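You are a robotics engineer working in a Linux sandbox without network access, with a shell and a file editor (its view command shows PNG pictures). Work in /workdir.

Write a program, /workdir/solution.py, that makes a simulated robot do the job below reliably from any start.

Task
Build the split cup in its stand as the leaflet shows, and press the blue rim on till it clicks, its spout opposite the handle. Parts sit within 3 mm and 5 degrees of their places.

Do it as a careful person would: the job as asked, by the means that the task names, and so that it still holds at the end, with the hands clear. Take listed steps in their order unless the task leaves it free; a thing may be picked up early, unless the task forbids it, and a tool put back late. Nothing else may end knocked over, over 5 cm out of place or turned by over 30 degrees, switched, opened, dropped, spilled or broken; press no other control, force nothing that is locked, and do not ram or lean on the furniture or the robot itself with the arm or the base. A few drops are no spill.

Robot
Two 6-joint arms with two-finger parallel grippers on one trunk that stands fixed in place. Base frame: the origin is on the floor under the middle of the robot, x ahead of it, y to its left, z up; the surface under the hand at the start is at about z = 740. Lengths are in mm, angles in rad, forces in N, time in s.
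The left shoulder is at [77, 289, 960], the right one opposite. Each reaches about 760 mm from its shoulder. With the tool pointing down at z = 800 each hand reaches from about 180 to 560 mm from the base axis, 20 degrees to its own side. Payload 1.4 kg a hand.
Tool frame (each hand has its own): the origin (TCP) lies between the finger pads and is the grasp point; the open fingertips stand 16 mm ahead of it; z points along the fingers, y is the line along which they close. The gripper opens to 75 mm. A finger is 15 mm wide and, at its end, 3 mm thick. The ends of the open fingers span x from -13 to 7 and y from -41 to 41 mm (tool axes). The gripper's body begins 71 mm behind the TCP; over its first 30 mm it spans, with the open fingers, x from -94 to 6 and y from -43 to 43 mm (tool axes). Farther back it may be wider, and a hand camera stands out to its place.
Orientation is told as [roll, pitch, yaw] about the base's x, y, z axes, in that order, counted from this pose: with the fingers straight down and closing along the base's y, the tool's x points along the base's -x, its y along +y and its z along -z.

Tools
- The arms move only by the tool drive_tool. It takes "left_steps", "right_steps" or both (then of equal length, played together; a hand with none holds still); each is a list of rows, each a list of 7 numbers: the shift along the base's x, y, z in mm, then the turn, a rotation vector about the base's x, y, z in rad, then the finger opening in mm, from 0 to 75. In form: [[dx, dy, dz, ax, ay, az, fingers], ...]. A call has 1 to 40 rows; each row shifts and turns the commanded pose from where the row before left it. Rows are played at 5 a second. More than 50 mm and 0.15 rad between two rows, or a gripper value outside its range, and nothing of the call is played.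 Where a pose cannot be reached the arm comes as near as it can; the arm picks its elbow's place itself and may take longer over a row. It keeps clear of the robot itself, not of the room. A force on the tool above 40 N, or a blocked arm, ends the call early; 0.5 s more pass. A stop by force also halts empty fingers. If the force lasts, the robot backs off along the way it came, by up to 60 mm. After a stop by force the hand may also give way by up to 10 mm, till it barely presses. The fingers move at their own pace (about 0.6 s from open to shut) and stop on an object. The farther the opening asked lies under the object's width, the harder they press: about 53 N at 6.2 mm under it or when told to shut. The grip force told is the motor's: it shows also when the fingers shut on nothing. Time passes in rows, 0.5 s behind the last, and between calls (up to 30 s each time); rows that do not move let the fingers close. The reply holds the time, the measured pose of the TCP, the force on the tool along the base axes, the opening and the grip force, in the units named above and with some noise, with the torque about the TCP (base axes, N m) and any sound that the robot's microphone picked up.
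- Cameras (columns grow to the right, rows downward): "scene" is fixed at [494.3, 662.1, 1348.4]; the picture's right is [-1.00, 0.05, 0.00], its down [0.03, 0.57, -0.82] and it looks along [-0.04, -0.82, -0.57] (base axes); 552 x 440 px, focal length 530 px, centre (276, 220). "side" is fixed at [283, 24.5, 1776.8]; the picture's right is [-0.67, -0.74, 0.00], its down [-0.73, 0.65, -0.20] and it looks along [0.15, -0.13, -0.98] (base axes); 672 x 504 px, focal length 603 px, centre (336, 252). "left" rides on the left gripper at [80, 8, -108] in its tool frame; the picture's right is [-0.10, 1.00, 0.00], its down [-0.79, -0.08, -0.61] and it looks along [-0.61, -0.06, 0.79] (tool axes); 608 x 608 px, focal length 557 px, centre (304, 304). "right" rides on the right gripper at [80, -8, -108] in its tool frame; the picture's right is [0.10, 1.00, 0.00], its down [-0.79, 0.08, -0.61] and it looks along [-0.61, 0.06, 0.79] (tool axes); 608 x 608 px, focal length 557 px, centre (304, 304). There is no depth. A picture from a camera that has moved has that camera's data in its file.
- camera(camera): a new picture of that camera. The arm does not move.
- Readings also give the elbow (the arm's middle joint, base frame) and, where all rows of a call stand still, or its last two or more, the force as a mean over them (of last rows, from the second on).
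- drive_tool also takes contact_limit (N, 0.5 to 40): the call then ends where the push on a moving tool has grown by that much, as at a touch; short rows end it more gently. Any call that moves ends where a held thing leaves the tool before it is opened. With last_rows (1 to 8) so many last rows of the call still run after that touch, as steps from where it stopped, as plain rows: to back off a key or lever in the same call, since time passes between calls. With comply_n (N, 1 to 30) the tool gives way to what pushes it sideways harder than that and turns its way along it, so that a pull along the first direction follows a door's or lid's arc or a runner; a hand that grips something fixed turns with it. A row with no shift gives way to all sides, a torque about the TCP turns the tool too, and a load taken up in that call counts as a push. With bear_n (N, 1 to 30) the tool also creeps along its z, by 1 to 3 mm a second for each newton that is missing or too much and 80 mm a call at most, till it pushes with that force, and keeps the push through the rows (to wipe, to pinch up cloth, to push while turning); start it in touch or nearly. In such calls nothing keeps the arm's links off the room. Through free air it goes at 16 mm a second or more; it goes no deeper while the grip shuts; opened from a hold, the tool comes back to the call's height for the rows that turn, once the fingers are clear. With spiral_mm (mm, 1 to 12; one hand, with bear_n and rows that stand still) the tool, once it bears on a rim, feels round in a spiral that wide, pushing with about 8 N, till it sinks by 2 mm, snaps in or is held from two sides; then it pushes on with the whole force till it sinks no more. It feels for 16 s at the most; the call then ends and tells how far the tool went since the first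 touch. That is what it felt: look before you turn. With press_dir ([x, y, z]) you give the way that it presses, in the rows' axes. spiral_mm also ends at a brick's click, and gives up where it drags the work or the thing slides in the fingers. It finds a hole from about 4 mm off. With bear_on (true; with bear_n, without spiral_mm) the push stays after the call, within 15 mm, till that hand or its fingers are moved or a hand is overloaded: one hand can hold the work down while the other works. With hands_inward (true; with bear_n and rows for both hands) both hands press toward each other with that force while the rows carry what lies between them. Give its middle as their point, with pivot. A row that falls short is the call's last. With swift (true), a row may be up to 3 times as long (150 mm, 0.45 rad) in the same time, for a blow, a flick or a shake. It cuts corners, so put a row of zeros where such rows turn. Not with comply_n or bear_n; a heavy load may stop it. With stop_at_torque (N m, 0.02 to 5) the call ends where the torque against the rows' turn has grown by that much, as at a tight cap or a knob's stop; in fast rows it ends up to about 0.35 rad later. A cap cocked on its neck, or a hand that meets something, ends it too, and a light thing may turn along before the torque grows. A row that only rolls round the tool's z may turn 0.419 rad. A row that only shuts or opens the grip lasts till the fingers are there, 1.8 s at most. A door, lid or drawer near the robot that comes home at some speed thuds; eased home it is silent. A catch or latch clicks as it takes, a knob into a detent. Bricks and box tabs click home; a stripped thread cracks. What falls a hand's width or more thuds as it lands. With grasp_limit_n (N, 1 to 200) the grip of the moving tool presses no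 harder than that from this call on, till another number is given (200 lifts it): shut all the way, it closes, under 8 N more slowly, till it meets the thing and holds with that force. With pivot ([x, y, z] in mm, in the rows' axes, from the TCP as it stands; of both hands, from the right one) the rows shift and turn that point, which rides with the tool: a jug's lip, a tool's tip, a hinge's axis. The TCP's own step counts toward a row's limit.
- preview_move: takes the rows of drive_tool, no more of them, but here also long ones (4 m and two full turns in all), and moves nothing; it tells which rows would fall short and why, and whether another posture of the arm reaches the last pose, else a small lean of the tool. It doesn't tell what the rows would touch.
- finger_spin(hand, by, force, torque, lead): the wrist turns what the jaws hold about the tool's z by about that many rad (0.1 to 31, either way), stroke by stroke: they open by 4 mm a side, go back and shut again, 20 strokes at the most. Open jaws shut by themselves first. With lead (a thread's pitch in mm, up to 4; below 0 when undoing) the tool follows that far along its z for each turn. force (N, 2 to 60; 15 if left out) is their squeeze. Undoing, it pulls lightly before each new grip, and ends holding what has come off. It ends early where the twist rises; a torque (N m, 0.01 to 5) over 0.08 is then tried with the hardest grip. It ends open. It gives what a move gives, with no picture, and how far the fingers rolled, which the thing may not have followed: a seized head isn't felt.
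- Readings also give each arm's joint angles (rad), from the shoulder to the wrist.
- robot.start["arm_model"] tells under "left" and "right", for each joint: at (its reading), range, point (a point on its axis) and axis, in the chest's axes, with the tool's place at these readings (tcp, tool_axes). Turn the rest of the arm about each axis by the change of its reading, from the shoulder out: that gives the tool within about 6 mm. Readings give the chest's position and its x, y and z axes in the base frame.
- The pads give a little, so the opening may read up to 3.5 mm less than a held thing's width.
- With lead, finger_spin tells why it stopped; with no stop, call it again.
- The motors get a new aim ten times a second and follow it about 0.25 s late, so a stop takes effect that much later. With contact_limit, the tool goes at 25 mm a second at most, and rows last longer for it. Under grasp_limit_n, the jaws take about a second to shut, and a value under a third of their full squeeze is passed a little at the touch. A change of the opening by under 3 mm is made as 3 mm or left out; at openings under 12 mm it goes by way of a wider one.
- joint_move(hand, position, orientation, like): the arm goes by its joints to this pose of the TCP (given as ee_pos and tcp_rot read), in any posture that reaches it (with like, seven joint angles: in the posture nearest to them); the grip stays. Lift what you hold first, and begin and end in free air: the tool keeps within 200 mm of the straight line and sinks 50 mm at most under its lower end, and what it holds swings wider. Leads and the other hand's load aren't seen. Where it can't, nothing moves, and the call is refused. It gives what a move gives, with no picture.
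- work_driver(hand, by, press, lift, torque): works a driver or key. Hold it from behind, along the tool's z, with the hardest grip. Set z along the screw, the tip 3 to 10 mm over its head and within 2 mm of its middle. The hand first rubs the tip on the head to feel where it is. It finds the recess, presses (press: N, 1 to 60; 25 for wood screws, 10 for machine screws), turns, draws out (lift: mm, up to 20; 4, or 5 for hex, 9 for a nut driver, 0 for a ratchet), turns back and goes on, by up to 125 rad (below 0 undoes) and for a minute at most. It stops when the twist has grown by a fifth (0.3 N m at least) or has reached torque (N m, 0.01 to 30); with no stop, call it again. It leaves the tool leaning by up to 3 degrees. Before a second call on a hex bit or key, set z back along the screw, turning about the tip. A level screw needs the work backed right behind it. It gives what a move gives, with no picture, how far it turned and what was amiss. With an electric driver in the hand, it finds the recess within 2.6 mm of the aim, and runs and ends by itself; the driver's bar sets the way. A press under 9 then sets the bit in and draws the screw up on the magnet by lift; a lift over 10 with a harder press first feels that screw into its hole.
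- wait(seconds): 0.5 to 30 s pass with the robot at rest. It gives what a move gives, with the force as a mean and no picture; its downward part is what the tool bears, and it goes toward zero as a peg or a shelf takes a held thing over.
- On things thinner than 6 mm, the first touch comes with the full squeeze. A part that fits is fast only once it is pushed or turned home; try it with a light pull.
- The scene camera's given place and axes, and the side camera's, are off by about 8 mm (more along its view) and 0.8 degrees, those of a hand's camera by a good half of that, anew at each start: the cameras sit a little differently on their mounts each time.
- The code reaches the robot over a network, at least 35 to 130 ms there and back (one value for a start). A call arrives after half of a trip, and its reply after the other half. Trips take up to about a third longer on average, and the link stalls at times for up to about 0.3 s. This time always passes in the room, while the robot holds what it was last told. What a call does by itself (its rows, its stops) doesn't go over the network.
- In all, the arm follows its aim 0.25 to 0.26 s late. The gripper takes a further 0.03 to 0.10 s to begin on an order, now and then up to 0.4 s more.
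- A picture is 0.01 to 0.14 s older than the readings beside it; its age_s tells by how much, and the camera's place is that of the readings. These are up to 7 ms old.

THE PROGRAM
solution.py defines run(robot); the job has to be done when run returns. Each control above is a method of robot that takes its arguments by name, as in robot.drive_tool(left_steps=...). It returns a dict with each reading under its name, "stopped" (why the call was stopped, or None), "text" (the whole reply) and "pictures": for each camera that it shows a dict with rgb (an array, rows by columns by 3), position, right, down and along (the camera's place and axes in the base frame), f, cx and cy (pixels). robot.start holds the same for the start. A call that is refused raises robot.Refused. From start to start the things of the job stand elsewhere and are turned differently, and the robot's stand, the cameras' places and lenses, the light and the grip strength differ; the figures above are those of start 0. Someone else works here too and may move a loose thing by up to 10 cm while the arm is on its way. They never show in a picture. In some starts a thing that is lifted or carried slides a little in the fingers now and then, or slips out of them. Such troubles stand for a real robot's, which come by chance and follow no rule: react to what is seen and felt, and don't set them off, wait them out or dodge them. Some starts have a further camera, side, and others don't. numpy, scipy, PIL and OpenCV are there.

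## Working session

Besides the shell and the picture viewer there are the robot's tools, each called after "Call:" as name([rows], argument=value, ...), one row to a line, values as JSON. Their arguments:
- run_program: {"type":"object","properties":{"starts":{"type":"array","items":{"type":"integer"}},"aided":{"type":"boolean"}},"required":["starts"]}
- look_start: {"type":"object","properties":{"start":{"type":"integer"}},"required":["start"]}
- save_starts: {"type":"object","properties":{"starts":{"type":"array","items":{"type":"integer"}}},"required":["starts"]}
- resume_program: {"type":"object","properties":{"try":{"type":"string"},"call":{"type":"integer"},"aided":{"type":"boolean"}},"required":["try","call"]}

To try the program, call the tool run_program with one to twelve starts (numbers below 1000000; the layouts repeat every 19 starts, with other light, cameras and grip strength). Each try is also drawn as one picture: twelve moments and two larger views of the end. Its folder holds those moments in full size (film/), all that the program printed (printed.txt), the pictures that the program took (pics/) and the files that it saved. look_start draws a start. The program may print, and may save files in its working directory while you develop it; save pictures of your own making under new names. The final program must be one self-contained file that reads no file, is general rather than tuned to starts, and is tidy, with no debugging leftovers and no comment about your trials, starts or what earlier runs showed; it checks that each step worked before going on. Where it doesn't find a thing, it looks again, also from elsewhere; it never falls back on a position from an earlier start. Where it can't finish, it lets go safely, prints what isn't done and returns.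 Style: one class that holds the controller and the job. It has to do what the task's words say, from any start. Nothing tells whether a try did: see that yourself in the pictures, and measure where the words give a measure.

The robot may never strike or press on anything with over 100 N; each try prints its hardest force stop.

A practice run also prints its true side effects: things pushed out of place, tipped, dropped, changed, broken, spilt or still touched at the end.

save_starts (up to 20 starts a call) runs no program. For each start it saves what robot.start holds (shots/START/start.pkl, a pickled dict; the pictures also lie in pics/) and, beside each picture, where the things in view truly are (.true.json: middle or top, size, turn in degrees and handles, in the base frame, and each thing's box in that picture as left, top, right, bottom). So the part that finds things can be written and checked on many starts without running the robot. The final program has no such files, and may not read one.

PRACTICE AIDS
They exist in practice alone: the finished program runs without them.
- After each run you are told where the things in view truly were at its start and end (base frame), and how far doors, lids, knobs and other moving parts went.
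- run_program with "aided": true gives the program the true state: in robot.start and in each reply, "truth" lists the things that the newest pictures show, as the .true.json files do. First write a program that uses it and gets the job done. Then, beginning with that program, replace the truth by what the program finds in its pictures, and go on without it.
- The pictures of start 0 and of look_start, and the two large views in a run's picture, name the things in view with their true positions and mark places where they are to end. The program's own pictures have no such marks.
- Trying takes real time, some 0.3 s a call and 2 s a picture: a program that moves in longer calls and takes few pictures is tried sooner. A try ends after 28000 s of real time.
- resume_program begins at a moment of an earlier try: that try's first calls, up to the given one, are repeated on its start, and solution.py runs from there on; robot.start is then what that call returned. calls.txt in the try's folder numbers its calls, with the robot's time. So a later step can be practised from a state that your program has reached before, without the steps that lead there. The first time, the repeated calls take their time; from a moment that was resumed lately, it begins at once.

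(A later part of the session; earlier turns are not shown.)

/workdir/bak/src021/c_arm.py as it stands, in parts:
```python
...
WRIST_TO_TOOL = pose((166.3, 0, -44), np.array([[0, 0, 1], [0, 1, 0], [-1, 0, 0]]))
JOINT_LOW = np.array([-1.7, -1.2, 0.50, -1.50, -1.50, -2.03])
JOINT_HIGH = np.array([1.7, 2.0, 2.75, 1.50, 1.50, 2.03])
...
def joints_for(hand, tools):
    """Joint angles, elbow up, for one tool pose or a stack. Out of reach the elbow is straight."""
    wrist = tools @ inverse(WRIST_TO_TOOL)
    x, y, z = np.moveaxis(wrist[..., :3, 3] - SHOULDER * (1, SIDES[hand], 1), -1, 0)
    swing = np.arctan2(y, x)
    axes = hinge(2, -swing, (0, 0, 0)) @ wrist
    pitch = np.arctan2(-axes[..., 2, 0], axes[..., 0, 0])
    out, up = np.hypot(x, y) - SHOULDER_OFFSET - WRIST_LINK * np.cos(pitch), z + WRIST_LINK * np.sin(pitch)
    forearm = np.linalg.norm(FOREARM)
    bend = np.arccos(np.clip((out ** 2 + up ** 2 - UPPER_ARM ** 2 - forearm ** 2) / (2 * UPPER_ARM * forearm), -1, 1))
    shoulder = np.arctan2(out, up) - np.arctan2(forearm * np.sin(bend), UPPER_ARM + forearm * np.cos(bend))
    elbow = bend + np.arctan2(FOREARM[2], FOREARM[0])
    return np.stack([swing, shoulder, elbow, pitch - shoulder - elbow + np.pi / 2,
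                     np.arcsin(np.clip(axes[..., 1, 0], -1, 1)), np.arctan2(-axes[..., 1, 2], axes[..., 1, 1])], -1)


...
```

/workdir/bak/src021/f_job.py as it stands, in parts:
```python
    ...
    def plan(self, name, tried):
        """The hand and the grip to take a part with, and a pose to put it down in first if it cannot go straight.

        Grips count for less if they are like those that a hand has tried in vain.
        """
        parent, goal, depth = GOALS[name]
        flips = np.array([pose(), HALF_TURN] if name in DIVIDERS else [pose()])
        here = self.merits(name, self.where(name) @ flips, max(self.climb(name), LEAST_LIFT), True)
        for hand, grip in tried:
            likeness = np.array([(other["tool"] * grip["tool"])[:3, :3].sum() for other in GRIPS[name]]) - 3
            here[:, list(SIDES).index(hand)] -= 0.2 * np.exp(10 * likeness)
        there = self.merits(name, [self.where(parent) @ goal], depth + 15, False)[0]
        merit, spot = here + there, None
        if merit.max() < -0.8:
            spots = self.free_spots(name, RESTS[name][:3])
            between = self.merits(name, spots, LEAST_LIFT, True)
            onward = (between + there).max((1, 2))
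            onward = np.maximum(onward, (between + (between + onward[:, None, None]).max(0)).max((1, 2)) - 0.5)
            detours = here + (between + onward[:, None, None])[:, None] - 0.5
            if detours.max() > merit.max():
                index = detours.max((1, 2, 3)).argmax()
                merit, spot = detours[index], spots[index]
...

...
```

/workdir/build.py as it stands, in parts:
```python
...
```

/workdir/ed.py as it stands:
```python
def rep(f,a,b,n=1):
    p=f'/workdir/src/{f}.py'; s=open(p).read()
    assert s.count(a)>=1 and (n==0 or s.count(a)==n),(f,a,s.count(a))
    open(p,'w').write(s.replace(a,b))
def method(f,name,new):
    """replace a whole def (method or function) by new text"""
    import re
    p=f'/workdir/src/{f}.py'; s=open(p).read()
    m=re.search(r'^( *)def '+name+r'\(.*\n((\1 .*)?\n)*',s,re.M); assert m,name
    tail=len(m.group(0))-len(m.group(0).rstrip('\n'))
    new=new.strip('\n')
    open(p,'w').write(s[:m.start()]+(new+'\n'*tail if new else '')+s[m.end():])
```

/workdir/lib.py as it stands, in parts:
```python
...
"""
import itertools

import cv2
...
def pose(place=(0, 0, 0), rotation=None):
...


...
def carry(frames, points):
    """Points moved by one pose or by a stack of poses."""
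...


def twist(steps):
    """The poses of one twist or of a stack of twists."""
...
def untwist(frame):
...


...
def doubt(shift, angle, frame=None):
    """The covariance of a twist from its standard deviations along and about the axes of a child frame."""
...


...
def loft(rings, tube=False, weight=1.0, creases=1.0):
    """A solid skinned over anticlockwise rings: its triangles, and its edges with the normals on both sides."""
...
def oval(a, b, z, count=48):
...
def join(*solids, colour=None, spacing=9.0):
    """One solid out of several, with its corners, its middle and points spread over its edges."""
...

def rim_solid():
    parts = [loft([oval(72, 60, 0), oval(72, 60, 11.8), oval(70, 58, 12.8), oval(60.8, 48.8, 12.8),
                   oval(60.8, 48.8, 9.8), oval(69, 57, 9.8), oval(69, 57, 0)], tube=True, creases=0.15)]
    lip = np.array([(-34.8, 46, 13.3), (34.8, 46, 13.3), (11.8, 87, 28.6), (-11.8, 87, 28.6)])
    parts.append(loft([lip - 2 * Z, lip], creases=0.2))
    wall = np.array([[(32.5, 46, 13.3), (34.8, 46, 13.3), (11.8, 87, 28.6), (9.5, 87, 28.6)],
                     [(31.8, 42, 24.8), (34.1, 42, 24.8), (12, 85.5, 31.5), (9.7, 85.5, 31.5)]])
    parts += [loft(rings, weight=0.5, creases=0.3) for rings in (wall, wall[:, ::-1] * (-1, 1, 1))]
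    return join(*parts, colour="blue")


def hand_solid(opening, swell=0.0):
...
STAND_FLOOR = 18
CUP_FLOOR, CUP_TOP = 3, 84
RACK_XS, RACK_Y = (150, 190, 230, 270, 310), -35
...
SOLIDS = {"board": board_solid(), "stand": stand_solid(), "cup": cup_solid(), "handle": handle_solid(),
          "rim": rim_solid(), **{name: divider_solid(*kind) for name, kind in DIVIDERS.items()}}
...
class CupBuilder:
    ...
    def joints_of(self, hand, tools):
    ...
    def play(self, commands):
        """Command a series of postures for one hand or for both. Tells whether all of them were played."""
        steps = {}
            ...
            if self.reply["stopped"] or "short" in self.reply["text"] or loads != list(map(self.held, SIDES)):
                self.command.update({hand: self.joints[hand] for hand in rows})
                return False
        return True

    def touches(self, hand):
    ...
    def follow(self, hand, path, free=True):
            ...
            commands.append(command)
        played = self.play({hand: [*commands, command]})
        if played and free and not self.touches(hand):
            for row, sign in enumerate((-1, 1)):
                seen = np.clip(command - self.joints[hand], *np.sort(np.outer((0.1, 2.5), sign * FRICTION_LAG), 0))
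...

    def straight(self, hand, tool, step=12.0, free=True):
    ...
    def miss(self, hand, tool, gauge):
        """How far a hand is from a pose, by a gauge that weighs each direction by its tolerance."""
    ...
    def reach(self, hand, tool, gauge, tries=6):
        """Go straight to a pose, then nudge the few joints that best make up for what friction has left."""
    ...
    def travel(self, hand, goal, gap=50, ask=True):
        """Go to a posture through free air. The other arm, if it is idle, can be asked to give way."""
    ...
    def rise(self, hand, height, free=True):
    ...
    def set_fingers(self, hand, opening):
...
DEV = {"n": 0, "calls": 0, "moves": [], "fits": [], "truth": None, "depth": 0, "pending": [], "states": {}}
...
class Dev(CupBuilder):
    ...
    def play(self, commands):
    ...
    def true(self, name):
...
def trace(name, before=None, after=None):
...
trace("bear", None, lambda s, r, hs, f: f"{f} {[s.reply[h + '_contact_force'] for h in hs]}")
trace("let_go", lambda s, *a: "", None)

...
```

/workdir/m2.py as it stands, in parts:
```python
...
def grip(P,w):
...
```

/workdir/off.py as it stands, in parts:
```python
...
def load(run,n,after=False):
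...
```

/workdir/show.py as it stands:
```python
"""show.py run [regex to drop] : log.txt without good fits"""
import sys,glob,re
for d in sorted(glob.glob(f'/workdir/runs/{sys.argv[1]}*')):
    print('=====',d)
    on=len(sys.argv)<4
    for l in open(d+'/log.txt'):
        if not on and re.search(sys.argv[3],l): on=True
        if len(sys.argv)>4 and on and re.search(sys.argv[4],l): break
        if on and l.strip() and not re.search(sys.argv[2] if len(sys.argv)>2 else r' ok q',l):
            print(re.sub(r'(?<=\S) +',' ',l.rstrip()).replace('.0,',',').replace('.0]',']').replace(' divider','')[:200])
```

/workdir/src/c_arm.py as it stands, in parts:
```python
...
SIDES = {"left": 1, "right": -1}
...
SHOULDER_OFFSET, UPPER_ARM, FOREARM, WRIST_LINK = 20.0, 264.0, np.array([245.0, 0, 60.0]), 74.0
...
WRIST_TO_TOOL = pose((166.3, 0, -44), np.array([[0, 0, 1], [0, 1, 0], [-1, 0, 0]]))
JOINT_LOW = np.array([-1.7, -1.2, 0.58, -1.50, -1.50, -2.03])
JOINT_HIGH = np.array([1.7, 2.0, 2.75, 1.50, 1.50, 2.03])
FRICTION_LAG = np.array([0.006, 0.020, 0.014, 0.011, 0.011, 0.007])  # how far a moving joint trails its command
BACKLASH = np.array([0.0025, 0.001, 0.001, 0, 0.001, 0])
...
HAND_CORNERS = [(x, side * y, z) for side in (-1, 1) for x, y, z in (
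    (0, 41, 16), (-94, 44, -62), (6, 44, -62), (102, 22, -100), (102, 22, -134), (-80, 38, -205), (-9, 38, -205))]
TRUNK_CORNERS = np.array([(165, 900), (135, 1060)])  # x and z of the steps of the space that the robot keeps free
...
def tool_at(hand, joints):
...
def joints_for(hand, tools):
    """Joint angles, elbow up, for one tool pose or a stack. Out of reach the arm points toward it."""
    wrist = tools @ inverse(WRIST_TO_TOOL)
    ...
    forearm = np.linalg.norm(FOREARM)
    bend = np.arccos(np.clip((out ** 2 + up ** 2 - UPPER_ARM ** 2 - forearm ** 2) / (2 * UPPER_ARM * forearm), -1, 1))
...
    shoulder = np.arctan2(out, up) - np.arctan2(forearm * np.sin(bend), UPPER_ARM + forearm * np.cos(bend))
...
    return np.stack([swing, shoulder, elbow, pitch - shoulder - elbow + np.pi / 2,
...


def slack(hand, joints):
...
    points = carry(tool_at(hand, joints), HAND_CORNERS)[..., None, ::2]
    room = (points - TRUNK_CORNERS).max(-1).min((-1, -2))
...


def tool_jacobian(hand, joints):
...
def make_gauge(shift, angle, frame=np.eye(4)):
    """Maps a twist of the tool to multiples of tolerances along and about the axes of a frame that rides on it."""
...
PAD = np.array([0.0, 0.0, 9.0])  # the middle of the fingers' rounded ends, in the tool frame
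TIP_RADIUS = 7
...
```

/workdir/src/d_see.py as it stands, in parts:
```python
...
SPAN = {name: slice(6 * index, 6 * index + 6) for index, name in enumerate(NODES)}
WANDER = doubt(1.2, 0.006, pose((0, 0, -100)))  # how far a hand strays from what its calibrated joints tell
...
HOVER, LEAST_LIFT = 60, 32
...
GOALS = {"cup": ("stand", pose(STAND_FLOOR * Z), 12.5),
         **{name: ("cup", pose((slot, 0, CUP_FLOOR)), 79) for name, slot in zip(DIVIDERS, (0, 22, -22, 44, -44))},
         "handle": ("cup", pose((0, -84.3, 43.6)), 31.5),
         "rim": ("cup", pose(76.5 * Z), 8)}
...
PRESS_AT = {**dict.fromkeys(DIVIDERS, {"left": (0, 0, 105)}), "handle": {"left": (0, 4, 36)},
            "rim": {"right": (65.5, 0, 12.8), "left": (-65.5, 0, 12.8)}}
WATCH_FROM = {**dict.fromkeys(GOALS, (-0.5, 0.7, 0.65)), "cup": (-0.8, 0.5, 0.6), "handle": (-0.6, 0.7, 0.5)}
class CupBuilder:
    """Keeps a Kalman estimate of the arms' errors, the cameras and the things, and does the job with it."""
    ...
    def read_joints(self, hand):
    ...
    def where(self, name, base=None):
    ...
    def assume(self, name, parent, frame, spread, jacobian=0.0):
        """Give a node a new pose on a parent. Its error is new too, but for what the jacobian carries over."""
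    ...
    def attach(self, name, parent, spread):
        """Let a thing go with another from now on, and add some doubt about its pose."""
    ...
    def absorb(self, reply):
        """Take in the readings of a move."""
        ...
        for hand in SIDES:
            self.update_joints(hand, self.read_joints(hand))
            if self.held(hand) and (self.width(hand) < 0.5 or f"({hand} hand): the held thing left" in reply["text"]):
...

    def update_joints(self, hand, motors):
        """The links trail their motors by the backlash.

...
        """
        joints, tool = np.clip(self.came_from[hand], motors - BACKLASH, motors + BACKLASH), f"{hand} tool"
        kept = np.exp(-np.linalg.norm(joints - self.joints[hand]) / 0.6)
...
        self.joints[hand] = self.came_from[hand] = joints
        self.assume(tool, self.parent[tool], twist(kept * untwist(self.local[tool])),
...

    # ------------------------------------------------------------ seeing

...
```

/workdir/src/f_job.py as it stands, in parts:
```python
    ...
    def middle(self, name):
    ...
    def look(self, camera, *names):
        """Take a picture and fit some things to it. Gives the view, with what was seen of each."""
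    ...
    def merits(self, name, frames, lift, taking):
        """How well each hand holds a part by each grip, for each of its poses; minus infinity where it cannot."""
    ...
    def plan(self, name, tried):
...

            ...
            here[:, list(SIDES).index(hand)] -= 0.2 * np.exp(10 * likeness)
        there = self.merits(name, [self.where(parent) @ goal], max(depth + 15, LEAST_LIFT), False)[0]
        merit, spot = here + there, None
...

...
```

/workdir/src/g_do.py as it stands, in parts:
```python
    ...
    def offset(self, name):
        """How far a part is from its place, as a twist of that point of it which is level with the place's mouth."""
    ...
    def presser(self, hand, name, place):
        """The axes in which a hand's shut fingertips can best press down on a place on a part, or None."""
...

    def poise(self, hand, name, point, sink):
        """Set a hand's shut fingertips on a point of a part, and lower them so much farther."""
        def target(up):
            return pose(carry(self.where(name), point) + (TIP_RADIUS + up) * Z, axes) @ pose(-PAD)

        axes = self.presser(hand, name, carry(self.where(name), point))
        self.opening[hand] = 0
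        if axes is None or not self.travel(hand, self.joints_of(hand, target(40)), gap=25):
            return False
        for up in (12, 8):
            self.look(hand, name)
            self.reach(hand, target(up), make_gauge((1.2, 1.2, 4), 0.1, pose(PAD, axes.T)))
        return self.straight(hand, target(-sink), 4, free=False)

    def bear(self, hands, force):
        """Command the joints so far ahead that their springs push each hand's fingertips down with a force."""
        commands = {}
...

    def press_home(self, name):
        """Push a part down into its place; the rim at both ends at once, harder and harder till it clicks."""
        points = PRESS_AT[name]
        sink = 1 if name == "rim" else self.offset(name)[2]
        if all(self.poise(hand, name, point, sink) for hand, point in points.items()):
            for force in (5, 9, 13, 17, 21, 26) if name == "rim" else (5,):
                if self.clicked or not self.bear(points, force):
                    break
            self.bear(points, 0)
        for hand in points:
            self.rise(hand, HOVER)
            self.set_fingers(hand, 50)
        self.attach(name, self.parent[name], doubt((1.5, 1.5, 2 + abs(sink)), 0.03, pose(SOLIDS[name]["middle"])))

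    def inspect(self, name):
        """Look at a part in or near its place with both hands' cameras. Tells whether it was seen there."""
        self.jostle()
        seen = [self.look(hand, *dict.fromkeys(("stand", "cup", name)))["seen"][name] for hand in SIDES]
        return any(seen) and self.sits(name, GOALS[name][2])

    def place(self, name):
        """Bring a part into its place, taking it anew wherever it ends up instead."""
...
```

```bash
cd /workdir && cp -r src bak/src021 && cat > e1.py <<'EOF'
from ed import *
rep('c_arm','JOINT_LOW = np.array([-1.7, -1.2, 0.50,','JOINT_LOW = np.array([-1.7, -1.2, 0.58,')
rep('c_arm','WRIST_TO_TOOL = pose','STRAIGHT_ELBOW = np.arctan2(FOREARM[2], FOREARM[0])\nWRIST_TO_TOOL = pose')
rep('c_arm','''Out of reach the elbow is straight."""''','''Out of reach the arm points toward it."""''')
rep('c_arm','''    bend = np.arccos(np.clip((out ** 2 + up ** 2 - UPPER_ARM ** 2 - forearm ** 2) / (2 * UPPER_ARM * forearm), -1, 1))
''','''    bend = np.arccos(np.clip((out ** 2 + up ** 2 - UPPER_ARM ** 2 - forearm ** 2) / (2 * UPPER_ARM * forearm), -1, 1))
    bend = np.maximum(bend, JOINT_LOW[2] - STRAIGHT_ELBOW - 0.08)
''')
rep('c_arm','elbow = bend + np.arctan2(FOREARM[2], FOREARM[0])','elbow = bend + STRAIGHT_ELBOW')
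method('c_arm','slack','''
def slack(hand, joints):
    """How far the joints can turn before they reach a limit or bring the hand too near the trunk or too far out."""
    points = carry(tool_at(hand, joints), HAND_CORNERS)[..., None, ::2]
    room = (points - TRUNK_CORNERS).max(-1).min((-1, -2))
    stretch = 0.86 * (np.cos(JOINT_LOW[2] - STRAIGHT_ELBOW) - np.cos(joints[..., 2] - STRAIGHT_ELBOW))
    return np.minimum.reduce([np.minimum(joints - JOINT_LOW, JOINT_HIGH - joints).min(-1), room / 400, stretch])
''')
method('d_see','update_joints','''
    def update_joints(self, hand, motors):
        """The links trail their motors by the backlash.

        The farther they went, the less is known of the wander, most of all where the arm is nearly straight.
        """
        joints, tool = np.clip(self.came_from[hand], motors - BACKLASH, motors + BACKLASH), f"{hand} tool"
        kept = np.exp(-np.linalg.norm(joints - self.joints[hand]) / 0.6)
        stretch = 0.7 * np.ptp([(angles[2] - STRAIGHT_ELBOW) ** -2 for angles in (joints, self.joints[hand])])
        self.joints[hand] = self.came_from[hand] = joints
        self.assume(tool, self.parent[tool], twist(kept * untwist(self.local[tool])),
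                    (1 - kept ** 2) * WANDER + doubt(stretch, 0), kept * np.eye(len(self.covariance))[SPAN[tool]])
''')
rep('f_job','depth + 15, False)[0]','max(depth + 15, LEAST_LIFT), False)[0]')
EOF
python e1.py && python build.py dev && cat t_lib.py && timeout 550 python t_plan.py 6 11 12 13 17 0 1 2 3 4 5 7 8 9 10 14 15 16 18
```

```text
import sys,os,pickle,json,glob,time
exec(''.join(open(f'/workdir/src/{f}.py').read() for f in('a_geometry','b_vision','c_arm','d_see','e_move','f_job','g_do')))
from mont import mont
np.set_printoptions(precision=1,suppress=True,linewidth=200)
def overlay(b,view,rgb,scale=1):
    im=rgb[...,::-1].copy(); im[view['free']==0]//=2
    im=cv2.resize(im,None,fx=scale,fy=scale,interpolation=cv2.INTER_CUBIC)
    items=[(SOLIDS[n],b.where(n,view['camera'])) for n in b.things()]
    for k,(s,T) in enumerate(items):
        o=outline(view,s,T,[x for j,x in enumerate(items) if j!=k],spacing=4/scale)
        for p in (project(view,carry(T,o['points']))+.5)*scale-.5:
            cv2.circle(im,(int(p[0]*16),int(p[1]*16)),10,[(0,0,255),(0,255,0),(255,0,255)][k%3],-1,cv2.LINE_AA,4)
    return im
class R: pass
old=CupBuilder.accept
Q={}
def acc(s,r):
    if r: Q[r['name']]=(round(float(r['quality']),2),round(float(r['evidence'])),round(r.get('surprise',0)))
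    return old(s,r)
CupBuilder.accept=acc
6 cup:L.1 R.1 R.2 R.2 R.2 R.2 han:NO rim:RR.1 5s
11 cup:L.1 R.1 R.2 R.2 R.2 R.2 han:LL.4 rim:RR.1 6s
12 cup:LR.0 R.1 R.2 R.2 R.1 R.2 han:LL.4 rim:RR.1 7s
13 cup:LR.0 R.0 R.1 R.2 R.1 R.2 han:LL.3 rim:RR.1 6s
17 cup:LR.0 R.0 R.2 R.2 R.1 R.2 han:LL.4 rim:R.1 4s
0 cup:L.0 R.0 R.1 R.2 R.1 R.2 han:LR.2 rim:R.3 4s
1 cup:LL.0 R.0 R.1 R.1 R.1 R.1 han:LL.4 rim:R.2 5s
2 cup:L.1 R.1 R.2 R.2 R.2 R.2 han:L.4 rim:R.2 2s
3 cup:LR.0 R.0 R.1 R.1 R.1 R.1 han:L.1 rim:R.1 3s
4 cup:L.0 R.1 R.2 R.2 R.2 R.2 han:LL.4 rim:R.1 4s
5 cup:L.0 R.0 R.1 R.2 R.1 R.2 han:LL.3 rim:R.2 4s
7 cup:L.0 R.1 R.1 R.2 R.1 R.2 han:L.4 rim:R.2 3s
8 cup:L.0 R.1 R.2 R.2 R.2 R.3 han:LR.4 rim:RL.1 6s
9 cup:L.1 R.0 R.1 R.2 R.1 R.2 han:LL.4 rim:R.2 4s
10 cup:L.0 R.1 R.1 R.2 R.1 R.2 han:LL.4 rim:R.2 4s
14 cup:LR.0 R.0 R.1 R.1 R.1 R.2 han:LL.4 rim:R.2 5s
15 cup:R.1 R.0 R.1 R.1 R.1 R.1 han:LL.4 rim:R.2 4s
16 cup:LR.0 R.0 R.1 R.1 R.1 R.1 han:L.3 rim:R.2 3s
18 cup:L.0 R.0 R.1 R.2 R.1 R.2 han:LL.4 rim:R.2 4s
```

```bash
cd /workdir && cat > t5.py <<'EOF'
exec(open('t_lib.py').read())
np.set_printoptions(precision=2,suppress=True,linewidth=200)
for n in (6,11,12,13,17,8,18):
    b=CupBuilder.__new__(CupBuilder); b.__dict__.update(pickle.load(open(f'v/st{n}.pkl','rb')))
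    if n==6:
        print('handle',b.where('handle')[:3], [ (t['centre'],t['yaw'],t['tilt']) for t in json.load(open(glob.glob(f'shots/{n}/pics/*scene*.true.json')[0]))if 'handle' in t['name']] if 0 else '')
    for name in list(GOALS)[:-1]: b.assume(name,*GOALS[name][:2],doubt(1,.01))
    here=b.merits('rim',[b.where('rim')],32,True)[0]; G=b.where('cup')@GOALS['rim'][1]
    there=b.merits('rim',[G],32,False)[0]
    print(n,b.middle('rim'),np.degrees(untwist(b.where('rim'))[5]).round(),G[:3,3])
    for s,h in enumerate(SIDES):
        print(h,'here ',here[s].reshape(22,-1).max(1).round(1)); print(h,'there',there[s].reshape(22,-1).max(1).round(1))
EOF
python t5.py | sed 's/ -inf/   . /g'; python - <<'EOF'
import json,glob
print([t for t in (lambda d: d if isinstance(d,list) else d['things'])(json.load(open(glob.glob('/workdir/shots/6/pics/*scene*.true.json')[0]))) if 'handle' in t['name']])
EOF
```

```text
handle [[  1.    -0.    -0.   172.07]
 [  0.     0.     1.    58.71]
 [ -0.    -1.     0.   762.87]] 
6 [ 682.67 -193.55  764.05] -1.0 [558.1   13.24 842.85]
left here  [-inf   .    .    .    .    .    .    .    .    .    .    .    .    .    .    .    .    .    .    .    .    . ]
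left there [-inf -0.2 -0.1 -0.1 -0.2 -0.2 -1.7   .    .  -1.7 -0.7 -0.2 -1.4 -0.1 -1.4   .  -0.2 -0.2 -0.2   .    .    . ]
right here  [-0.2 -0.3 -0.4   .    .    .  -0.5 -0.3 -0.3 -0.3 -0.4 -0.7 -0.6 -0.6   .    .    .    .    .    .    .    . ]
right there [-inf   .    .  -0.4 -0.2 -0.2 -1.6 -1.5 -0.1 -1.6 -0.7 -1.5 -1.2   .    .    .  -0.2 -0.2 -0.2 -0.2 -0.2   . ]
11 [ 696.82 -211.42  764.13] -1.0 [572.81  -3.01 842.68]
left here  [-inf   .    .    .    .    .    .    .    .    .    .    .    .    .    .    .    .    .    .    .    .    . ]
left there [-inf -0.2 -0.2 -0.2 -0.2 -0.2 -2.    .    .    .  -1.7 -0.2   .  -0.1 -1.6   .  -0.2 -0.2 -0.4   .    .    . ]
right here  [-0.4 -0.8   .    .    .    .  -0.9 -0.4 -0.4 -0.4 -0.7 -0.9 -0.8 -2.2   .    .    .    .    .    .    .    . ]
right there [-inf   .    .  -0.4 -0.2 -0.2 -1.7 -1.6 -0.1 -1.7 -0.2 -1.6   .    .    .    .  -0.2 -0.2 -0.2 -0.2 -0.2   . ]
12 [ 682.42 -276.92  764.04] 0.0 [556.22 -69.99 842.99]
left here  [-inf   .    .    .    .    .    .    .    .    .    .    .    .    .    .    .    .    .    .    .    .    . ]
left there [-inf -0.2 -0.2 -0.2 -0.2 -0.5   .    .    .    .    .  -0.8   .  -0.2   .    .  -0.3 -1.6   .    .    .    . ]
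right here  [-0.2 -0.4   .    .    .  -0.4 -0.2 -0.2 -0.2 -0.2 -0.4 -0.8 -0.6 -2.2   .    .    .    .    .    .    .    . ]
right there [-inf   .  -0.2 -0.2 -0.2 -0.2   .  -1.4 -0.1 -1.2 -0.7 -0.5 -1.1 -0.4 -0.6 -1.5 -0.2 -0.1 -0.1 -0.1 -0.2   . ]
13 [ 677.6  -302.39  764.13] -1.0 [553.03 -95.14 842.94]
left here  [-inf   .    .    .    .    .    .    .    .    .    .    .    .    .    .    .    .    .    .    .    .    . ]
left there [-inf -0.2 -0.2 -0.2 -0.3   .    .    .    .    .    .  -0.3   .  -0.1   .  -1.7 -0.5   .    .    .    .    . ]
right here  [-0.2 -0.3   .    .    .  -0.4 -0.2 -0.2 -0.2 -0.2 -0.3 -0.7 -0.6 -2.1   .    .    .    .    .    .    .    . ]
right there [-inf -0.4 -0.2 -0.2 -0.2 -0.1 -1.6 -0.2 -0.1 -0.1 -0.7 -0.1 -0.5 -0.2 -0.2 -1.6 -0.1 -0.1 -0.1 -0.1 -0.1   . ]
17 [ 667.41 -276.78  763.76] -101.0 [543.68 -88.81 842.47]
left here  [-inf   .    .    .    .    .    .    .    .    .    .    .    .    .    .    .    .    .    .    .    .    . ]
left there [-inf -0.2 -0.2 -0.2 -0.2   .    .    .    .    .    .  -0.2   .  -0.2   .    .  -0.3   .    .    .    .    . ]
right here  [-inf   .    .    .  -0.2 -0.2 -0.2 -0.2 -0.2 -0.2 -0.4   .    .    .  -0.4 -0.2 -0.2 -0.1 -0.2 -0.2 -0.3 -0.5]
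right there [-inf -0.4 -0.2 -0.2 -0.2 -0.1 -1.6 -0.3 -0.1 -0.3 -0.2 -0.3 -0.4 -0.2 -0.2 -1.4 -0.1 -0.1 -0.1 -0.1 -0.2   . ]
8 [ 641.14 -138.94  763.69] 88.0 [515.03  46.53 842.18]
left here  [-inf   .    .    .    .    .    .    .    .    .    .    .    .    .    .    .    .    .    .    .    .    . ]
left there [-2.2 -0.1 -0.1 -0.1 -0.1 -0.2 -1.  -0.3 -0.2 -0.5 -0.2 -0.7 -0.3 -0.1 -0.6 -2.1 -0.1 -0.2 -0.2 -0.2   .    . ]
right here  [-0.4 -0.3 -0.2 -0.2 -0.3 -0.2 -0.4   .    .    .    .    .    .    .    .    .    .    .    .  -0.7 -0.4 -0.3]
right there [-inf   .    .  -0.4 -0.2 -0.2   .  -1.6 -0.1 -1.5 -0.7 -0.8 -1.6   .    .    .  -0.2 -0.2 -0.1 -0.1 -0.1   . ]
18 [ 631.17 -253.49  763.97] 0.0 [504.69 -44.53 842.54]
left here  [-inf   .    .    .    .    .    .    .    .    .    .    .    .    .    .    .    .    .    .    .    .    . ]
left there [-inf -0.1 -0.1 -0.1 -0.2 -0.2 -1.7   .  -0.4 -1.4 -0.7 -0.2 -1.3 -0.1 -1.5   .  -0.2 -0.2 -0.3   .    .    . ]
right here  [-0.1 -0.1 -0.1 -0.2 -0.1 -0.1 -0.1 -0.1 -0.1 -0.1 -0.1 -0.2 -0.2 -0.2 -0.3 -2.2   .    .    .    .    .    . ]
right there [-inf -0.5 -0.2 -0.2 -0.1 -0.2 -1.6 -0.2 -0.1 -0.1 -0.7 -0.1 -0.4 -0.1 -0.2 -1.2 -0.2 -0.1 -0.1 -0.1 -0.1 -2.1]
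[{'name': 'cup handle', 'centre': [484.0, 331.0, 757.0], 'size': [16.0, 47.0, 72.0], 'yaw': -25.0, 'tilt': 90, 'foot_top_z': [749.0, 765.0], 'box': [198, 347, 238, 397]}]
```

```bash
cd /workdir && cat > e2.py <<'EOF'
from ed import *
rep('e_move','''                self.command.update({hand: self.joints[hand] for hand in rows})
                return False
        return True
''','''                for hand in rows:
                    self.relax(hand)
                return False
        return True

    def relax(self, hand):
        """Command an arm to stay where it is, when it is not sure what it has last been commanded."""
        position, orientation, like = (self.reply[f"{hand}_{key}"] for key in ("ee_pos", "tcp_rot", "joint angles"))
        self.command[hand] = self.read_joints(hand)
        with contextlib.suppress(self.robot.Refused):
            self.absorb(self.robot.joint_move(hand=hand, position=position, orientation=orientation, like=like))
''')
rep('a_geometry','import itertools\n','import contextlib\nimport itertools\n')
rep('e_move','''        if played and free and not self.touches(hand):
''','''        if played and free and (np.abs(command - self.joints[hand]) > 3 * FRICTION_LAG + 0.02).any():
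            self.relax(hand)
        elif played and free and not self.touches(hand):
''')
rep('e_move','''        played = self.play({hand: [*commands, command]})
''','''        played, command = self.play({hand: [*commands, command]}), self.command[hand]
''')
method('g_do','poise','''
    def poise(self, hand, name, point, sink):
        """Set a hand's shut fingertips on a point of a part, and lower them so much farther."""
        def target(up):
            return pose(carry(self.where(name), point) + (TIP_RADIUS + up) * Z, axes) @ pose(-PAD)

        axes = self.presser(hand, name, carry(self.where(name), point))
        self.opening[hand] = 0
        if axes is None or not self.travel(hand, self.joints_of(hand, target(40)), gap=25):
            return False
        gauge = make_gauge((1.2, 1.2, 4), 0.1, pose(PAD, axes.T))
        for up in (12, 8):
            if self.look(hand, name)["seen"][name] is False or not self.reach(hand, target(up), gauge):
                return False
        return np.linalg.norm(self.miss(hand, target(8), gauge)) < 3 and self.straight(hand, target(-sink), 4, False)
''')
method('g_do','press_home','''
    def press_home(self, name):
        """Push a part down into its place; the rim at both ends at once, harder and harder till it clicks."""
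        def tips():
            return np.array([carry(self.where(f"{hand} tool"), PAD) for hand in points])

        points = PRESS_AT[name]
        sink = 1 if name == "rim" else self.offset(name)[2]
        if all(self.poise(hand, name, point, sink) for hand, point in points.items()):
            first = tips()
            for force in (5, 9, 13, 17, 21) if name == "rim" else (5,):
                slid = np.linalg.norm(tips() - first, axis=1).max() > 9
                if self.clicked or slid or not self.bear(points, force):
                    break
            self.bear(points, 0)
        for hand in points:
            if self.opening[hand] == 0:
                self.rise(hand, HOVER)
                self.set_fingers(hand, 50)
        self.attach(name, self.parent[name], doubt((1.5, 1.5, 2 + abs(sink)), 0.03, pose(SOLIDS[name]["middle"])))
''')
method('a_geometry','rim_solid','''
def rim_solid():
    parts = [loft([oval(72, 59.9, 0), oval(72, 59.9, RIM_TOP), oval(60.8, 48.7, RIM_TOP), oval(60.8, 48.7, 9.6),
                   oval(69, 57, 9.6), oval(69, 57, 0)], tube=True, creases=0.1)]
    lip = np.array([(-34.8, 45.7, 13.1), (34.8, 45.7, 13.1), (11.5, 87.1, 28.7), (-11.5, 87.1, 28.7)])
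    parts.append(loft([lip - 2 * Z, lip], creases=0.2))
    wall = np.array([[(32.5, 45.7, 13.1), (34.8, 45.7, 13.1), (11.5, 87.1, 28.7), (9.2, 87.1, 28.7)],
                     [(32, 42, 24.4), (34.3, 42, 24.4), (12.6, 84.8, 30.8), (10.3, 84.8, 30.8)]])
    parts += [loft(rings, weight=0.5, creases=0.3) for rings in (wall, wall[:, ::-1] * (-1, 1, 1))]
    return join(*parts, colour="blue")
''')
rep('a_geometry','CUP_FLOOR, CUP_TOP = 3, 84','CUP_FLOOR, CUP_TOP, RIM_TOP = 3, 84, 12.3')
rep('d_see','"rim": {"right": (65.5, 0, 12.8), "left": (-65.5, 0, 12.8)}}','"rim": {"right": (65.5, 0, RIM_TOP), "left": (-65.5, 0, RIM_TOP)}}')
rep('z_dev','trace("let_go",','trace("relax", None, lambda s, r, h: f"RELAX {h} c{DEV[\'calls\']}")\ntrace("poise", None, lambda s, r, h, *a: f"{h} {r}")\ntrace("let_go",')
EOF
python e2.py && python build.py dev && grep -n "def let_go" -A 12 src/g_do.py
```

```text
49:    def let_go(self, hand, parent):
50-        """Open the fingers just enough, and draw them off the part."""
51-        name, grip = self.held(hand), self.grips[hand]
52-        self.follow(hand, [self.joints[hand]], free=False)
53-        if name:
54-            self.attach(name, parent, doubt((2.5, 2.5, 6), 0.04, pose(SOLIDS[name]["middle"])))
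55-        self.set_fingers(hand, max(grip["width"] + 9, 13))
56-        self.straight(hand, self.where(f"{hand} tool") @ pose(30 * grip["away"] @ grip["tool"][:3, :3]), 8, free=False)
57-        self.rise(hand, HOVER - 25)
58-
59-    def put_down(self, name, hand, spot):
60-        def target(up):
61-            return pose(up * Z) @ spot @ inverse(self.local[name])
```

```bash
cd /workdir && cat > e3.py <<'EOF'
from ed import *
rep('g_do','''        self.straight(hand, self.where(f"{hand} tool") @ pose(30 * grip["away"] @ grip["tool"][:3, :3]), 8, free=False)
''','''        clear = self.where(f"{hand} tool") @ pose(30 * grip["away"] @ grip["tool"][:3, :3])
        for _ in range(2):
            self.straight(hand, clear, 8, free=False)
            if np.linalg.norm(self.miss(hand, clear, make_gauge(12, 1))) < 1:
                break
            self.relax(hand)
''')
EOF
python e3.py && python build.py dev
```

```text
(no output)
```

Call:
run_program(starts=[11,18,25,31,32,36,27,21], aided=true)

```text
start 11: the program ran to its end; ended at 611 s after 422 calls; force stops 0; side effects: none; picture: runs/022_start11/film.png
truly, at the start (base frame, mm): split cup middle [581.0, 228.0, 791.0], turned -19.0 degrees; wide divider middle [520.0, -255.0, 801.0], turned -90.0 degrees; medium divider middle [520.0, -135.0, 801.0], turned -90.0 degrees; medium divider middle [520.0, -295.0, 801.0], turned -90.0 degrees; narrow divider middle [520.0, -217.0, 801.0], turned -90.0 degrees; narrow divider middle [520.0, -177.0, 801.0], turned -90.0 degrees; cup handle middle [513.0, 427.0, 757.0], turned -57.0 degrees; spout rim middle [680.0, -191.0, 765.0], turned 0.0 degrees; cup stand middle [555.0, 15.0, 763.0], turned -90.0 degrees; split cup board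 middle [605.0, 15.0, 777.0], turned -90.0 degrees
truly, at the end (base frame, mm): split cup middle [547.0, 14.0, 809.0], turned -90.0 degrees; wide divider middle [553.0, 14.0, 823.0], turned -90.0 degrees; medium divider middle [554.0, -8.0, 823.0], turned -90.0 degrees; medium divider middle [555.0, 36.0, 823.0], turned -90.0 degrees; narrow divider middle [554.0, 58.0, 823.0], turned -90.0 degrees; narrow divider middle [555.0, -30.0, 823.0], turned -89.0 degrees; cup handle middle [471.0, 13.0, 812.0], turned -90.0 degrees; spout rim middle [568.0, 15.0, 860.0], turned -87.0 degrees
done ['cup', 'wide divider', 'first medium divider', 'second medium divider', 'first narrow divider', 'second narrow divider', 'handle', 'rim'] calls 422 pics 144 cpu 84 t 611.1

start 18: the program ran to its end; ended at 529 s after 375 calls; force stops 0; side effects: none; picture: runs/022_start18/film.png
truly, at the start (base frame, mm): split cup middle [578.0, 154.0, 791.0], turned -100.0 degrees; wide divider middle [470.0, -305.0, 801.0], turned -90.0 degrees; medium divider middle [470.0, -185.0, 801.0], turned -90.0 degrees; medium divider middle [470.0, -345.0, 801.0], turned -90.0 degrees; narrow divider middle [470.0, -266.0, 801.0], turned -90.0 degrees; narrow divider middle [470.0, -226.0, 801.0], turned -90.0 degrees; cup handle middle [432.0, 271.0, 757.0], turned -53.0 degrees; spout rim middle [630.0, -241.0, 765.0], turned 0.0 degrees; cup stand middle [505.0, -35.0, 763.0], turned -90.0 degrees; split cup board middle [555.0, -35.0, 777.0], turned -90.0 degrees
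truly, at the end (base frame, mm): split cup middle [497.0, -35.0, 809.0], turned -89.0 degrees; wide divider middle [504.0, -34.0, 823.0], turned -89.0 degrees; medium divider middle [505.0, -56.0, 823.0], turned -89.0 degrees; medium divider middle [505.0, -12.0, 823.0], turned -89.0 degrees; narrow divider middle [505.0, 10.0, 823.0], turned -89.0 degrees; narrow divider middle [505.0, -78.0, 823.0], turned -89.0 degrees; cup handle middle [421.0, -36.0, 812.0], turned -89.0 degrees; spout rim middle [518.0, -34.0, 860.0], turned -88.0 degrees
done ['cup', 'wide divider', 'first medium divider', 'second medium divider', 'first narrow divider', 'second narrow divider', 'handle', 'rim'] calls 375 pics 136 cpu 75 t 528.7

start 25: the program ran to its end; ended at 569 s after 397 calls; force stops 0; side effects: none; picture: runs/022_start25/film.png
truly, at the start (base frame, mm): split cup middle [575.0, 198.0, 791.0], turned 0.0 degrees; wide divider middle [520.0, -255.0, 801.0], turned -90.0 degrees; medium divider middle [520.0, -135.0, 801.0], turned -90.0 degrees; medium divider middle [520.0, -295.0, 801.0], turned -90.0 degrees; narrow divider middle [520.0, -217.0, 801.0], turned -90.0 degrees; narrow divider middle [520.0, -177.0, 801.0], turned -90.0 degrees; cup handle middle [484.0, 331.0, 757.0], turned -25.0 degrees; spout rim middle [680.0, -191.0, 765.0], turned 0.0 degrees; cup stand middle [555.0, 15.0, 763.0], turned -90.0 degrees
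truly, at the end (base frame, mm): split cup middle [549.0, 16.0, 809.0], turned -90.0 degrees; wide divider middle [556.0, 15.0, 823.0], turned -90.0 degrees; medium divider middle [556.0, 37.0, 823.0], turned -90.0 degrees; medium divider middle [556.0, -6.0, 823.0], turned -90.0 degrees; narrow divider middle [557.0, -28.0, 823.0], turned -90.0 degrees; narrow divider middle [556.0, 59.0, 823.0], turned -90.0 degrees; cup handle middle [472.0, 15.0, 813.0], turned -90.0 degrees; spout rim middle [570.0, 16.0, 860.0], turned -89.0 degrees
done ['cup', 'wide divider', 'first medium divider', 'second medium divider', 'first narrow divider', 'second narrow divider', 'handle', 'rim'] calls 397 pics 144 cpu 76 t 568.9

start 31: the program ran to its end; ended at 624 s after 445 calls; force stops 0; side effects: none; picture: runs/022_start31/film.png
truly, at the start (base frame, mm): split cup middle [645.0, 121.0, 791.0], turned -1.0 degrees; wide divider middle [520.0, -355.0, 801.0], turned -90.0 degrees; medium divider middle [520.0, -235.0, 801.0], turned -90.0 degrees; medium divider middle [520.0, -395.0, 801.0], turned -90.0 degrees; narrow divider middle [520.0, -317.0, 801.0], turned -90.0 degrees; narrow divider middle [520.0, -277.0, 801.0], turned -90.0 degrees; cup handle middle [482.0, 212.0, 757.0], turned -76.0 degrees; spout rim middle [680.0, -291.0, 765.0], turned 0.0 degrees; cup stand middle [555.0, -85.0, 763.0], turned -90.0 degrees; split cup board middle [605.0, -85.0, 777.0], turned -90.0 degrees
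truly, at the end (base frame, mm): split cup middle [547.0, -86.0, 809.0], turned -89.0 degrees; wide divider middle [553.0, -85.0, 823.0], turned -89.0 degrees; medium divider middle [553.0, -64.0, 823.0], turned -89.0 degrees; medium divider middle [555.0, -108.0, 823.0], turned -89.0 degrees; narrow divider middle [555.0, -42.0, 823.0], turned -89.0 degrees; narrow divider middle [556.0, -129.0, 823.0], turned -89.0 degrees; cup handle middle [471.0, -87.0, 812.0], turned -89.0 degrees; spout rim middle [568.0, -85.0, 860.0], turned -88.0 degrees
done ['cup', 'wide divider', 'first medium divider', 'second medium divider', 'first narrow divider', 'second narrow divider', 'handle', 'rim'] calls 445 pics 164 cpu 92 t 623.8

start 32: the program ran to its end; ended at 637 s after 448 calls; force stops 0; side effects: none; picture: runs/022_start32/film.png
truly, at the start (base frame, mm): split cup middle [643.0, 100.0, 791.0], turned -11.0 degrees; wide divider middle [520.0, -355.0, 801.0], turned -90.0 degrees; medium divider middle [520.0, -235.0, 801.0], turned -90.0 degrees; medium divider middle [520.0, -395.0, 801.0], turned -90.0 degrees; narrow divider middle [520.0, -317.0, 801.0], turned -90.0 degrees; narrow divider middle [520.0, -277.0, 801.0], turned -90.0 degrees; cup handle middle [565.0, 318.0, 757.0], turned -79.0 degrees; spout rim middle [680.0, -291.0, 765.0], turned 0.0 degrees; cup stand middle [555.0, -85.0, 763.0], turned -90.0 degrees; split cup board middle [605.0, -85.0, 777.0], turned -90.0 degrees
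truly, at the end (base frame, mm): split cup middle [548.0, -85.0, 809.0], turned -89.0 degrees; wide divider middle [555.0, -85.0, 823.0], turned -89.0 degrees; medium divider middle [554.0, -63.0, 823.0], turned -89.0 degrees; medium divider middle [554.0, -107.0, 823.0], turned -89.0 degrees; narrow divider middle [555.0, -40.0, 823.0], turned -89.0 degrees; narrow divider middle [556.0, -128.0, 823.0], turned -89.0 degrees; cup handle middle [471.0, -86.0, 812.0], turned -89.0 degrees; spout rim middle [569.0, -84.0, 860.0], turned -86.0 degrees
done ['cup', 'wide divider', 'first medium divider', 'second medium divider', 'first narrow divider', 'second narrow divider', 'handle', 'rim'] calls 448 pics 156 cpu 89 t 637.4

start 36: the program ran to its end; ended at 637 s after 434 calls; force stops 0; side effects: none; picture: runs/022_start36/film.png
truly, at the start (base frame, mm): split cup middle [623.0, 134.0, 791.0], turned -170.0 degrees; wide divider middle [520.0, -355.0, 801.0], turned -90.0 degrees; medium divider middle [520.0, -235.0, 801.0], turned -90.0 degrees; medium divider middle [520.0, -395.0, 801.0], turned -90.0 degrees; narrow divider middle [520.0, -316.0, 801.0], turned -90.0 degrees; narrow divider middle [520.0, -276.0, 801.0], turned -90.0 degrees; cup handle middle [489.0, 255.0, 757.0], turned -62.0 degrees; spout rim middle [680.0, -271.0, 765.0], turned -100.0 degrees; cup stand middle [555.0, -85.0, 763.0], turned -90.0 degrees
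truly, at the end (base frame, mm): split cup middle [549.0, -84.0, 809.0], turned -89.0 degrees; wide divider middle [555.0, -84.0, 823.0], turned -89.0 degrees; medium divider middle [556.0, -106.0, 823.0], turned -89.0 degrees; medium divider middle [556.0, -62.0, 823.0], turned -89.0 degrees; narrow divider middle [556.0, -40.0, 823.0], turned -89.0 degrees; narrow divider middle [556.0, -128.0, 823.0], turned -89.0 degrees; cup handle middle [472.0, -85.0, 812.0], turned -89.0 degrees; spout rim middle [570.0, -83.0, 860.0], turned -87.0 degrees
done ['cup', 'wide divider', 'first medium divider', 'second medium divider', 'first narrow divider', 'second narrow divider', 'handle', 'rim'] calls 434 pics 155 cpu 90 t 636.7

start 27: the program ran to its end; ended at 651 s after 435 calls; force stops 0; side effects: none; picture: runs/022_start27/film.png
truly, at the start (base frame, mm): split cup middle [603.0, 245.0, 791.0], turned -76.0 degrees; wide divider middle [470.0, -205.0, 801.0], turned -90.0 degrees; medium divider middle [470.0, -85.0, 801.0], turned -90.0 degrees; medium divider middle [470.0, -245.0, 801.0], turned -90.0 degrees; narrow divider middle [470.0, -167.0, 801.0], turned -90.0 degrees; narrow divider middle [470.0, -127.0, 801.0], turned -90.0 degrees; cup handle middle [362.0, 182.0, 748.0], turned -155.0 degrees; spout rim middle [627.0, -121.0, 765.0], turned 87.0 degrees; cup stand middle [505.0, 65.0, 763.0], turned -90.0 degrees; split cup board middle [555.0, 65.0, 777.0], turned -90.0 degrees
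truly, at the end (base frame, mm): split cup middle [498.0, 65.0, 809.0], turned -90.0 degrees; wide divider middle [505.0, 65.0, 823.0], turned -90.0 degrees; medium divider middle [504.0, 87.0, 823.0], turned -91.0 degrees; medium divider middle [505.0, 43.0, 823.0], turned -90.0 degrees; narrow divider middle [505.0, 22.0, 823.0], turned -90.0 degrees; narrow divider middle [504.0, 109.0, 823.0], turned -90.0 degrees; cup handle middle [421.0, 66.0, 812.0], turned -90.0 degrees; spout rim middle [518.0, 65.0, 860.0], turned -91.0 degrees
done ['cup', 'wide divider', 'first medium divider', 'second medium divider', 'first narrow divider', 'second narrow divider', 'handle', 'rim'] calls 435 pics 155 cpu 84 t 650.9

start 21: the program ran to its end; ended at 450 s after 324 calls; force stops 0; side effects: none; picture: runs/022_start21/film.png
truly, at the start (base frame, mm): split cup middle [602.0, 211.0, 791.0], turned -110.0 degrees; wide divider middle [470.0, -255.0, 801.0], turned -90.0 degrees; medium divider middle [470.0, -135.0, 801.0], turned -90.0 degrees; medium divider middle [470.0, -295.0, 801.0], turned -90.0 degrees; narrow divider middle [470.0, -217.0, 801.0], turned -90.0 degrees; narrow divider middle [470.0, -177.0, 801.0], turned -90.0 degrees; cup handle middle [334.0, 157.0, 748.0], turned 145.0 degrees; spout rim middle [630.0, -191.0, 765.0], turned 0.0 degrees; cup stand middle [505.0, 15.0, 763.0], turned -90.0 degrees; split cup board middle [555.0, 15.0, 777.0], turned -90.0 degrees
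truly, at the end (base frame, mm): split cup middle [497.0, 15.0, 809.0], turned -89.0 degrees; wide divider middle [503.0, 15.0, 823.0], turned -89.0 degrees; medium divider middle [503.0, 37.0, 823.0], turned -89.0 degrees; medium divider middle [506.0, -6.0, 823.0], turned -89.0 degrees; narrow divider middle [507.0, -28.0, 823.0], turned -89.0 degrees; narrow divider middle [505.0, 60.0, 823.0], turned -89.0 degrees; cup handle middle [421.0, 13.0, 812.0], turned -89.0 degrees; spout rim middle [518.0, 16.0, 860.0], turned -87.0 degrees
done ['cup', 'wide divider', 'first medium divider', 'second medium divider', 'first narrow divider', 'second narrow divider', 'handle', 'rim'] calls 324 pics 125 cpu 67 t 450.4
```

```bash
cd /workdir && for s in 32 11 21; do python show.py 022_start$s ' ok q|reach c|confirm|set_fing|> take|take True' '> insert.* rim' ; done; grep -c RELAX runs/022*/log.txt
```

```text
===== /workdir/runs/022_start32
  > insert c366 t525 rim
   < holds True w10.3 off [ -0.6 -4.5 30.5 -18.9 -9.7 -10.5] true [564, -85, 890] -90.0 2 err [-2.9 5.5 -3.2]
   < holds True w10.3 off [ -0.8 2.2 14. 10.4 -1.2 -12.3] true [571, -85, 873] -90.0 0 err [-3.7 6.1 -2.7]
   < holds True w10.3 off [-0.9 2. 14. 12.7 -0.9 -3.4] true [570, -84, 874] -90.0 0 err [-3.2 5.4 -3.6]
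   < holds True w10.3 off [-0.2 -0.5 13.4 2.3 -3.7 0.1] true [567, -85, 872] -90.0 1 err [-2.5 5.8 -2.4]
   < straight c392 [ 0.9 -0.3 -4.5] F[-4.1, -1, 5]
   < holds True w10.3 off [ 0. 0.9 1.9 -3.9 2.3 -4. ] true [569, -85, 862] -90.0 1 err [-3.2 5.3 -4. ]
   > let_go c394 t564
    < straight c397 [ 0.2 -0.4 -2. ] F[0.9, 0.7, -3.8]
  < insert None [564.2 -80.4 858.6] true [569, -86, 861] -90.0 0 err [-4.8 5.6 -2.4]
  < inspect True off [ 0.4 0.3 1.1 5.4 -4.3 -13. ] true [569, -86, 861] -90.0 0 err [-3.8 6.1 -3.6]
  > press_home c400 t570 rim
   < straight c408 [-1.1 -0.7 -3. ] F[0.9, -0.3, 4.7]
   < poise right True
   < straight c417 [-0.9 2.7 -2.4] F[0.7, 0.6, 3.5]
   < poise left True
   < bear 5 [[1.7, -0.8, 9.2], [-2.6, -1.2, 5.1]]
   < bear 0 [[8, -0.3, 3.2], [-9.2, 6.4, -0.2]]
  < press_home None [565.3 -80.2 857.2] true [568, -84, 861] -87.0 0 err [-2.7 3.8 -3.8]
  < inspect True off [-0.7 0.2 2.2 6.2 -8.4 36.9] true [568, -84, 861] -87.0 0 err [-3.5 5.9 -2.7]
  > press_home c425 t604 rim
   < straight c432 [-1.2 -2.9 -3. ] F[1.9, -0.9, 4.1]
   < poise right True
   < straight c438 [-2.2 1.4 -4. ] F[1, 0, 3.5]
   < poise left True
   !! 439 None ['heard: snap']
   < bear 5 [[3.1, -1.9, 9.5], [0.9, -1.6, 4.5]]
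   < bear 0 [[4.1, -1, 3.3], [2.7, -1.4, 0.9]]
  < press_home None [564.9 -78.2 857.7] true [569, -84, 860] -86.0 0 err [-4.1 5.8 -2.3]
  < inspect True off [-0.8 0.8 3.6 4.2 -4.1 33.4] true [569, -84, 860] -86.0 0 err [-5.1 6.1 -0.7]
 < place None [563.9 -77.9 859.3] true [569, -84, 860] -86.0 0 err [-5.1 6.1 -0.7]
===== /workdir/runs/022_start11
  > insert c379 t550 rim
   < holds True w11.2 off [ -4.5 -7.5 29.9 -32. 16. 11. ] true [561, 19, 889] -89.0 2 err [ -5.6 -17.5 -3.5]
   < holds True w11.2 off [-0. 0.1 11.8 -1.4 2.1 -3. ] true [568, 14, 871] -90.0 1 err [ -6.2 -17.2 -3.2]
   < straight c388 [-1.1 0.2 -4.4] F[-0.7, 0.8, 3.4]
   < holds True w11.2 off [ 0. 0.4 1.5 5.9 -1.8 -1.9] true [568, 14, 861] -90.0 0 err [ -5.8 -17.2 -3.4]
   > let_go c390 t564
    < straight c393 [ 0.4 -0.7 3.2] F[-0.2, 0.2, -3.8]
  < insert None [562.6 -3.5 858.6] true [568, 14, 861] -90.0 0 err [ -5.4 -17.5 -2.4]
  < inspect True off [ 0.1 0.6 2.4 4.2 0.7 -2.4] true [568, 14, 861] -90.0 0 err [ -6. -17.4 -2.7]
  > press_home c396 t571 rim
   < straight c402 [-0.9 -1.5 -3.9] F[-0.8, 0.6, 3.8]
   < poise right True
   < straight c411 [-1.4 2. -4.2] F[-0.9, 0, 3.8]
   < poise left True
   < bear 5 [[2.3, 1.6, 8.9], [-0.3, -1.2, 7]]
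   !! 413 None ['heard: snap']
   < bear 9 [[-2.8, -2.1, 14.1], [-0.9, -0.7, 11.5]]
   < bear 0 [[5.3, 2.1, 2.1], [-1.6, -0.8, 0.3]]
  < press_home None [561.6 -4. 857.9] true [568, 15, 860] -87.0 0 err [ -6.4 -19. -2.1]
  < inspect True off [ 0.8 0.2 2. 9.6 -1.4 49.6] true [568, 15, 860] -87.0 0 err [ -7.5 -18.1 -1.9]
 < place None [560.5 -3.1 858.1] true [568, 15, 860] -87.0 0 err [ -7.5 -18.1 -1.9]
===== /workdir/runs/022_start21
  > insert c281 t384 rim
   < holds True w12.1 off [-7.9 1.8 34.2 21.2 11.8 -8.1] true [519, 24, 894] -87.0 1 err [-3.1 -2.7 -2.9]
   < holds True w12.1 off [ 0.9 0.3 15.6 8.7 5.2 8.6] true [518, 16, 875] -87.0 1 err [-3.4 -2.9 -2.9]
   < straight c293 [ 0.5 0.2 -2.6] F[0, 1.4, 3.7]
   < holds True w12.1 off [ 0.8 0.8 0.9 6.8 -1. 2.7] true [518, 16, 861] -87.0 0 err [-3.1 -2.5 -3.6]
   > let_go c295 t408
    < straight c298 [-0.9 -0.3 -3. ] F[-0.1, 1.5, -4]
  < insert None [514.7 13.3 857.3] true [518, 16, 861] -87.0 0 err [-3.3 -2.7 -3.7]
  o119 right cup BAD q0.40 e5 s2 [ 2.1 -1.3 -0.4 0.3 -5.6 4.8]
  < inspect True off [ 1.9 1.5 0.3 4.8 -8.6 9.8] true [518, 16, 861] -87.0 0 err [-2.4 -3.5 -4.2]
  > press_home c301 t414 rim
   < straight c306 [ 0.3 -1.9 -3.1] F[0.8, -0.4, 3.1]
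   < poise right True
   < straight c313 [-2.8 1.2 -2.3] F[4.8, -0.3, 4.4]
   < poise left True
   < bear 5 [[-0.9, -0.6, 7.6], [-5.7, 2, 6.7]]
   !! 315 None ['heard: snap']
   < bear 9 [[0, 0.5, 13.4], [-0.1, 0.3, 12.9]]
   < bear 0 [[-0.8, -0.9, 2.3], [-3.3, 0.4, 0.3]]
  < press_home None [514.9 13.2 856.9] true [518, 16, 860] -87.0 0 err [-3.1 -2.8 -3.1]
  < inspect True off [ 0.1 1.1 2.3 3.7 -5.7 33.6] true [518, 16, 860] -87.0 0 err [-4.9 -1.6 -1.3]
 < place None [513.1 14.4 858.7] true [518, 16, 860] -87.0 0 err [-4.9 -1.6 -1.3]
runs/022_start11/log.txt:0
runs/022_start18/log.txt:1
runs/022_start21/log.txt:0
runs/022_start25/log.txt:0
runs/022_start27/log.txt:0
runs/022_start31/log.txt:0
runs/022_start32/log.txt:0
runs/022_start36/log.txt:1
```

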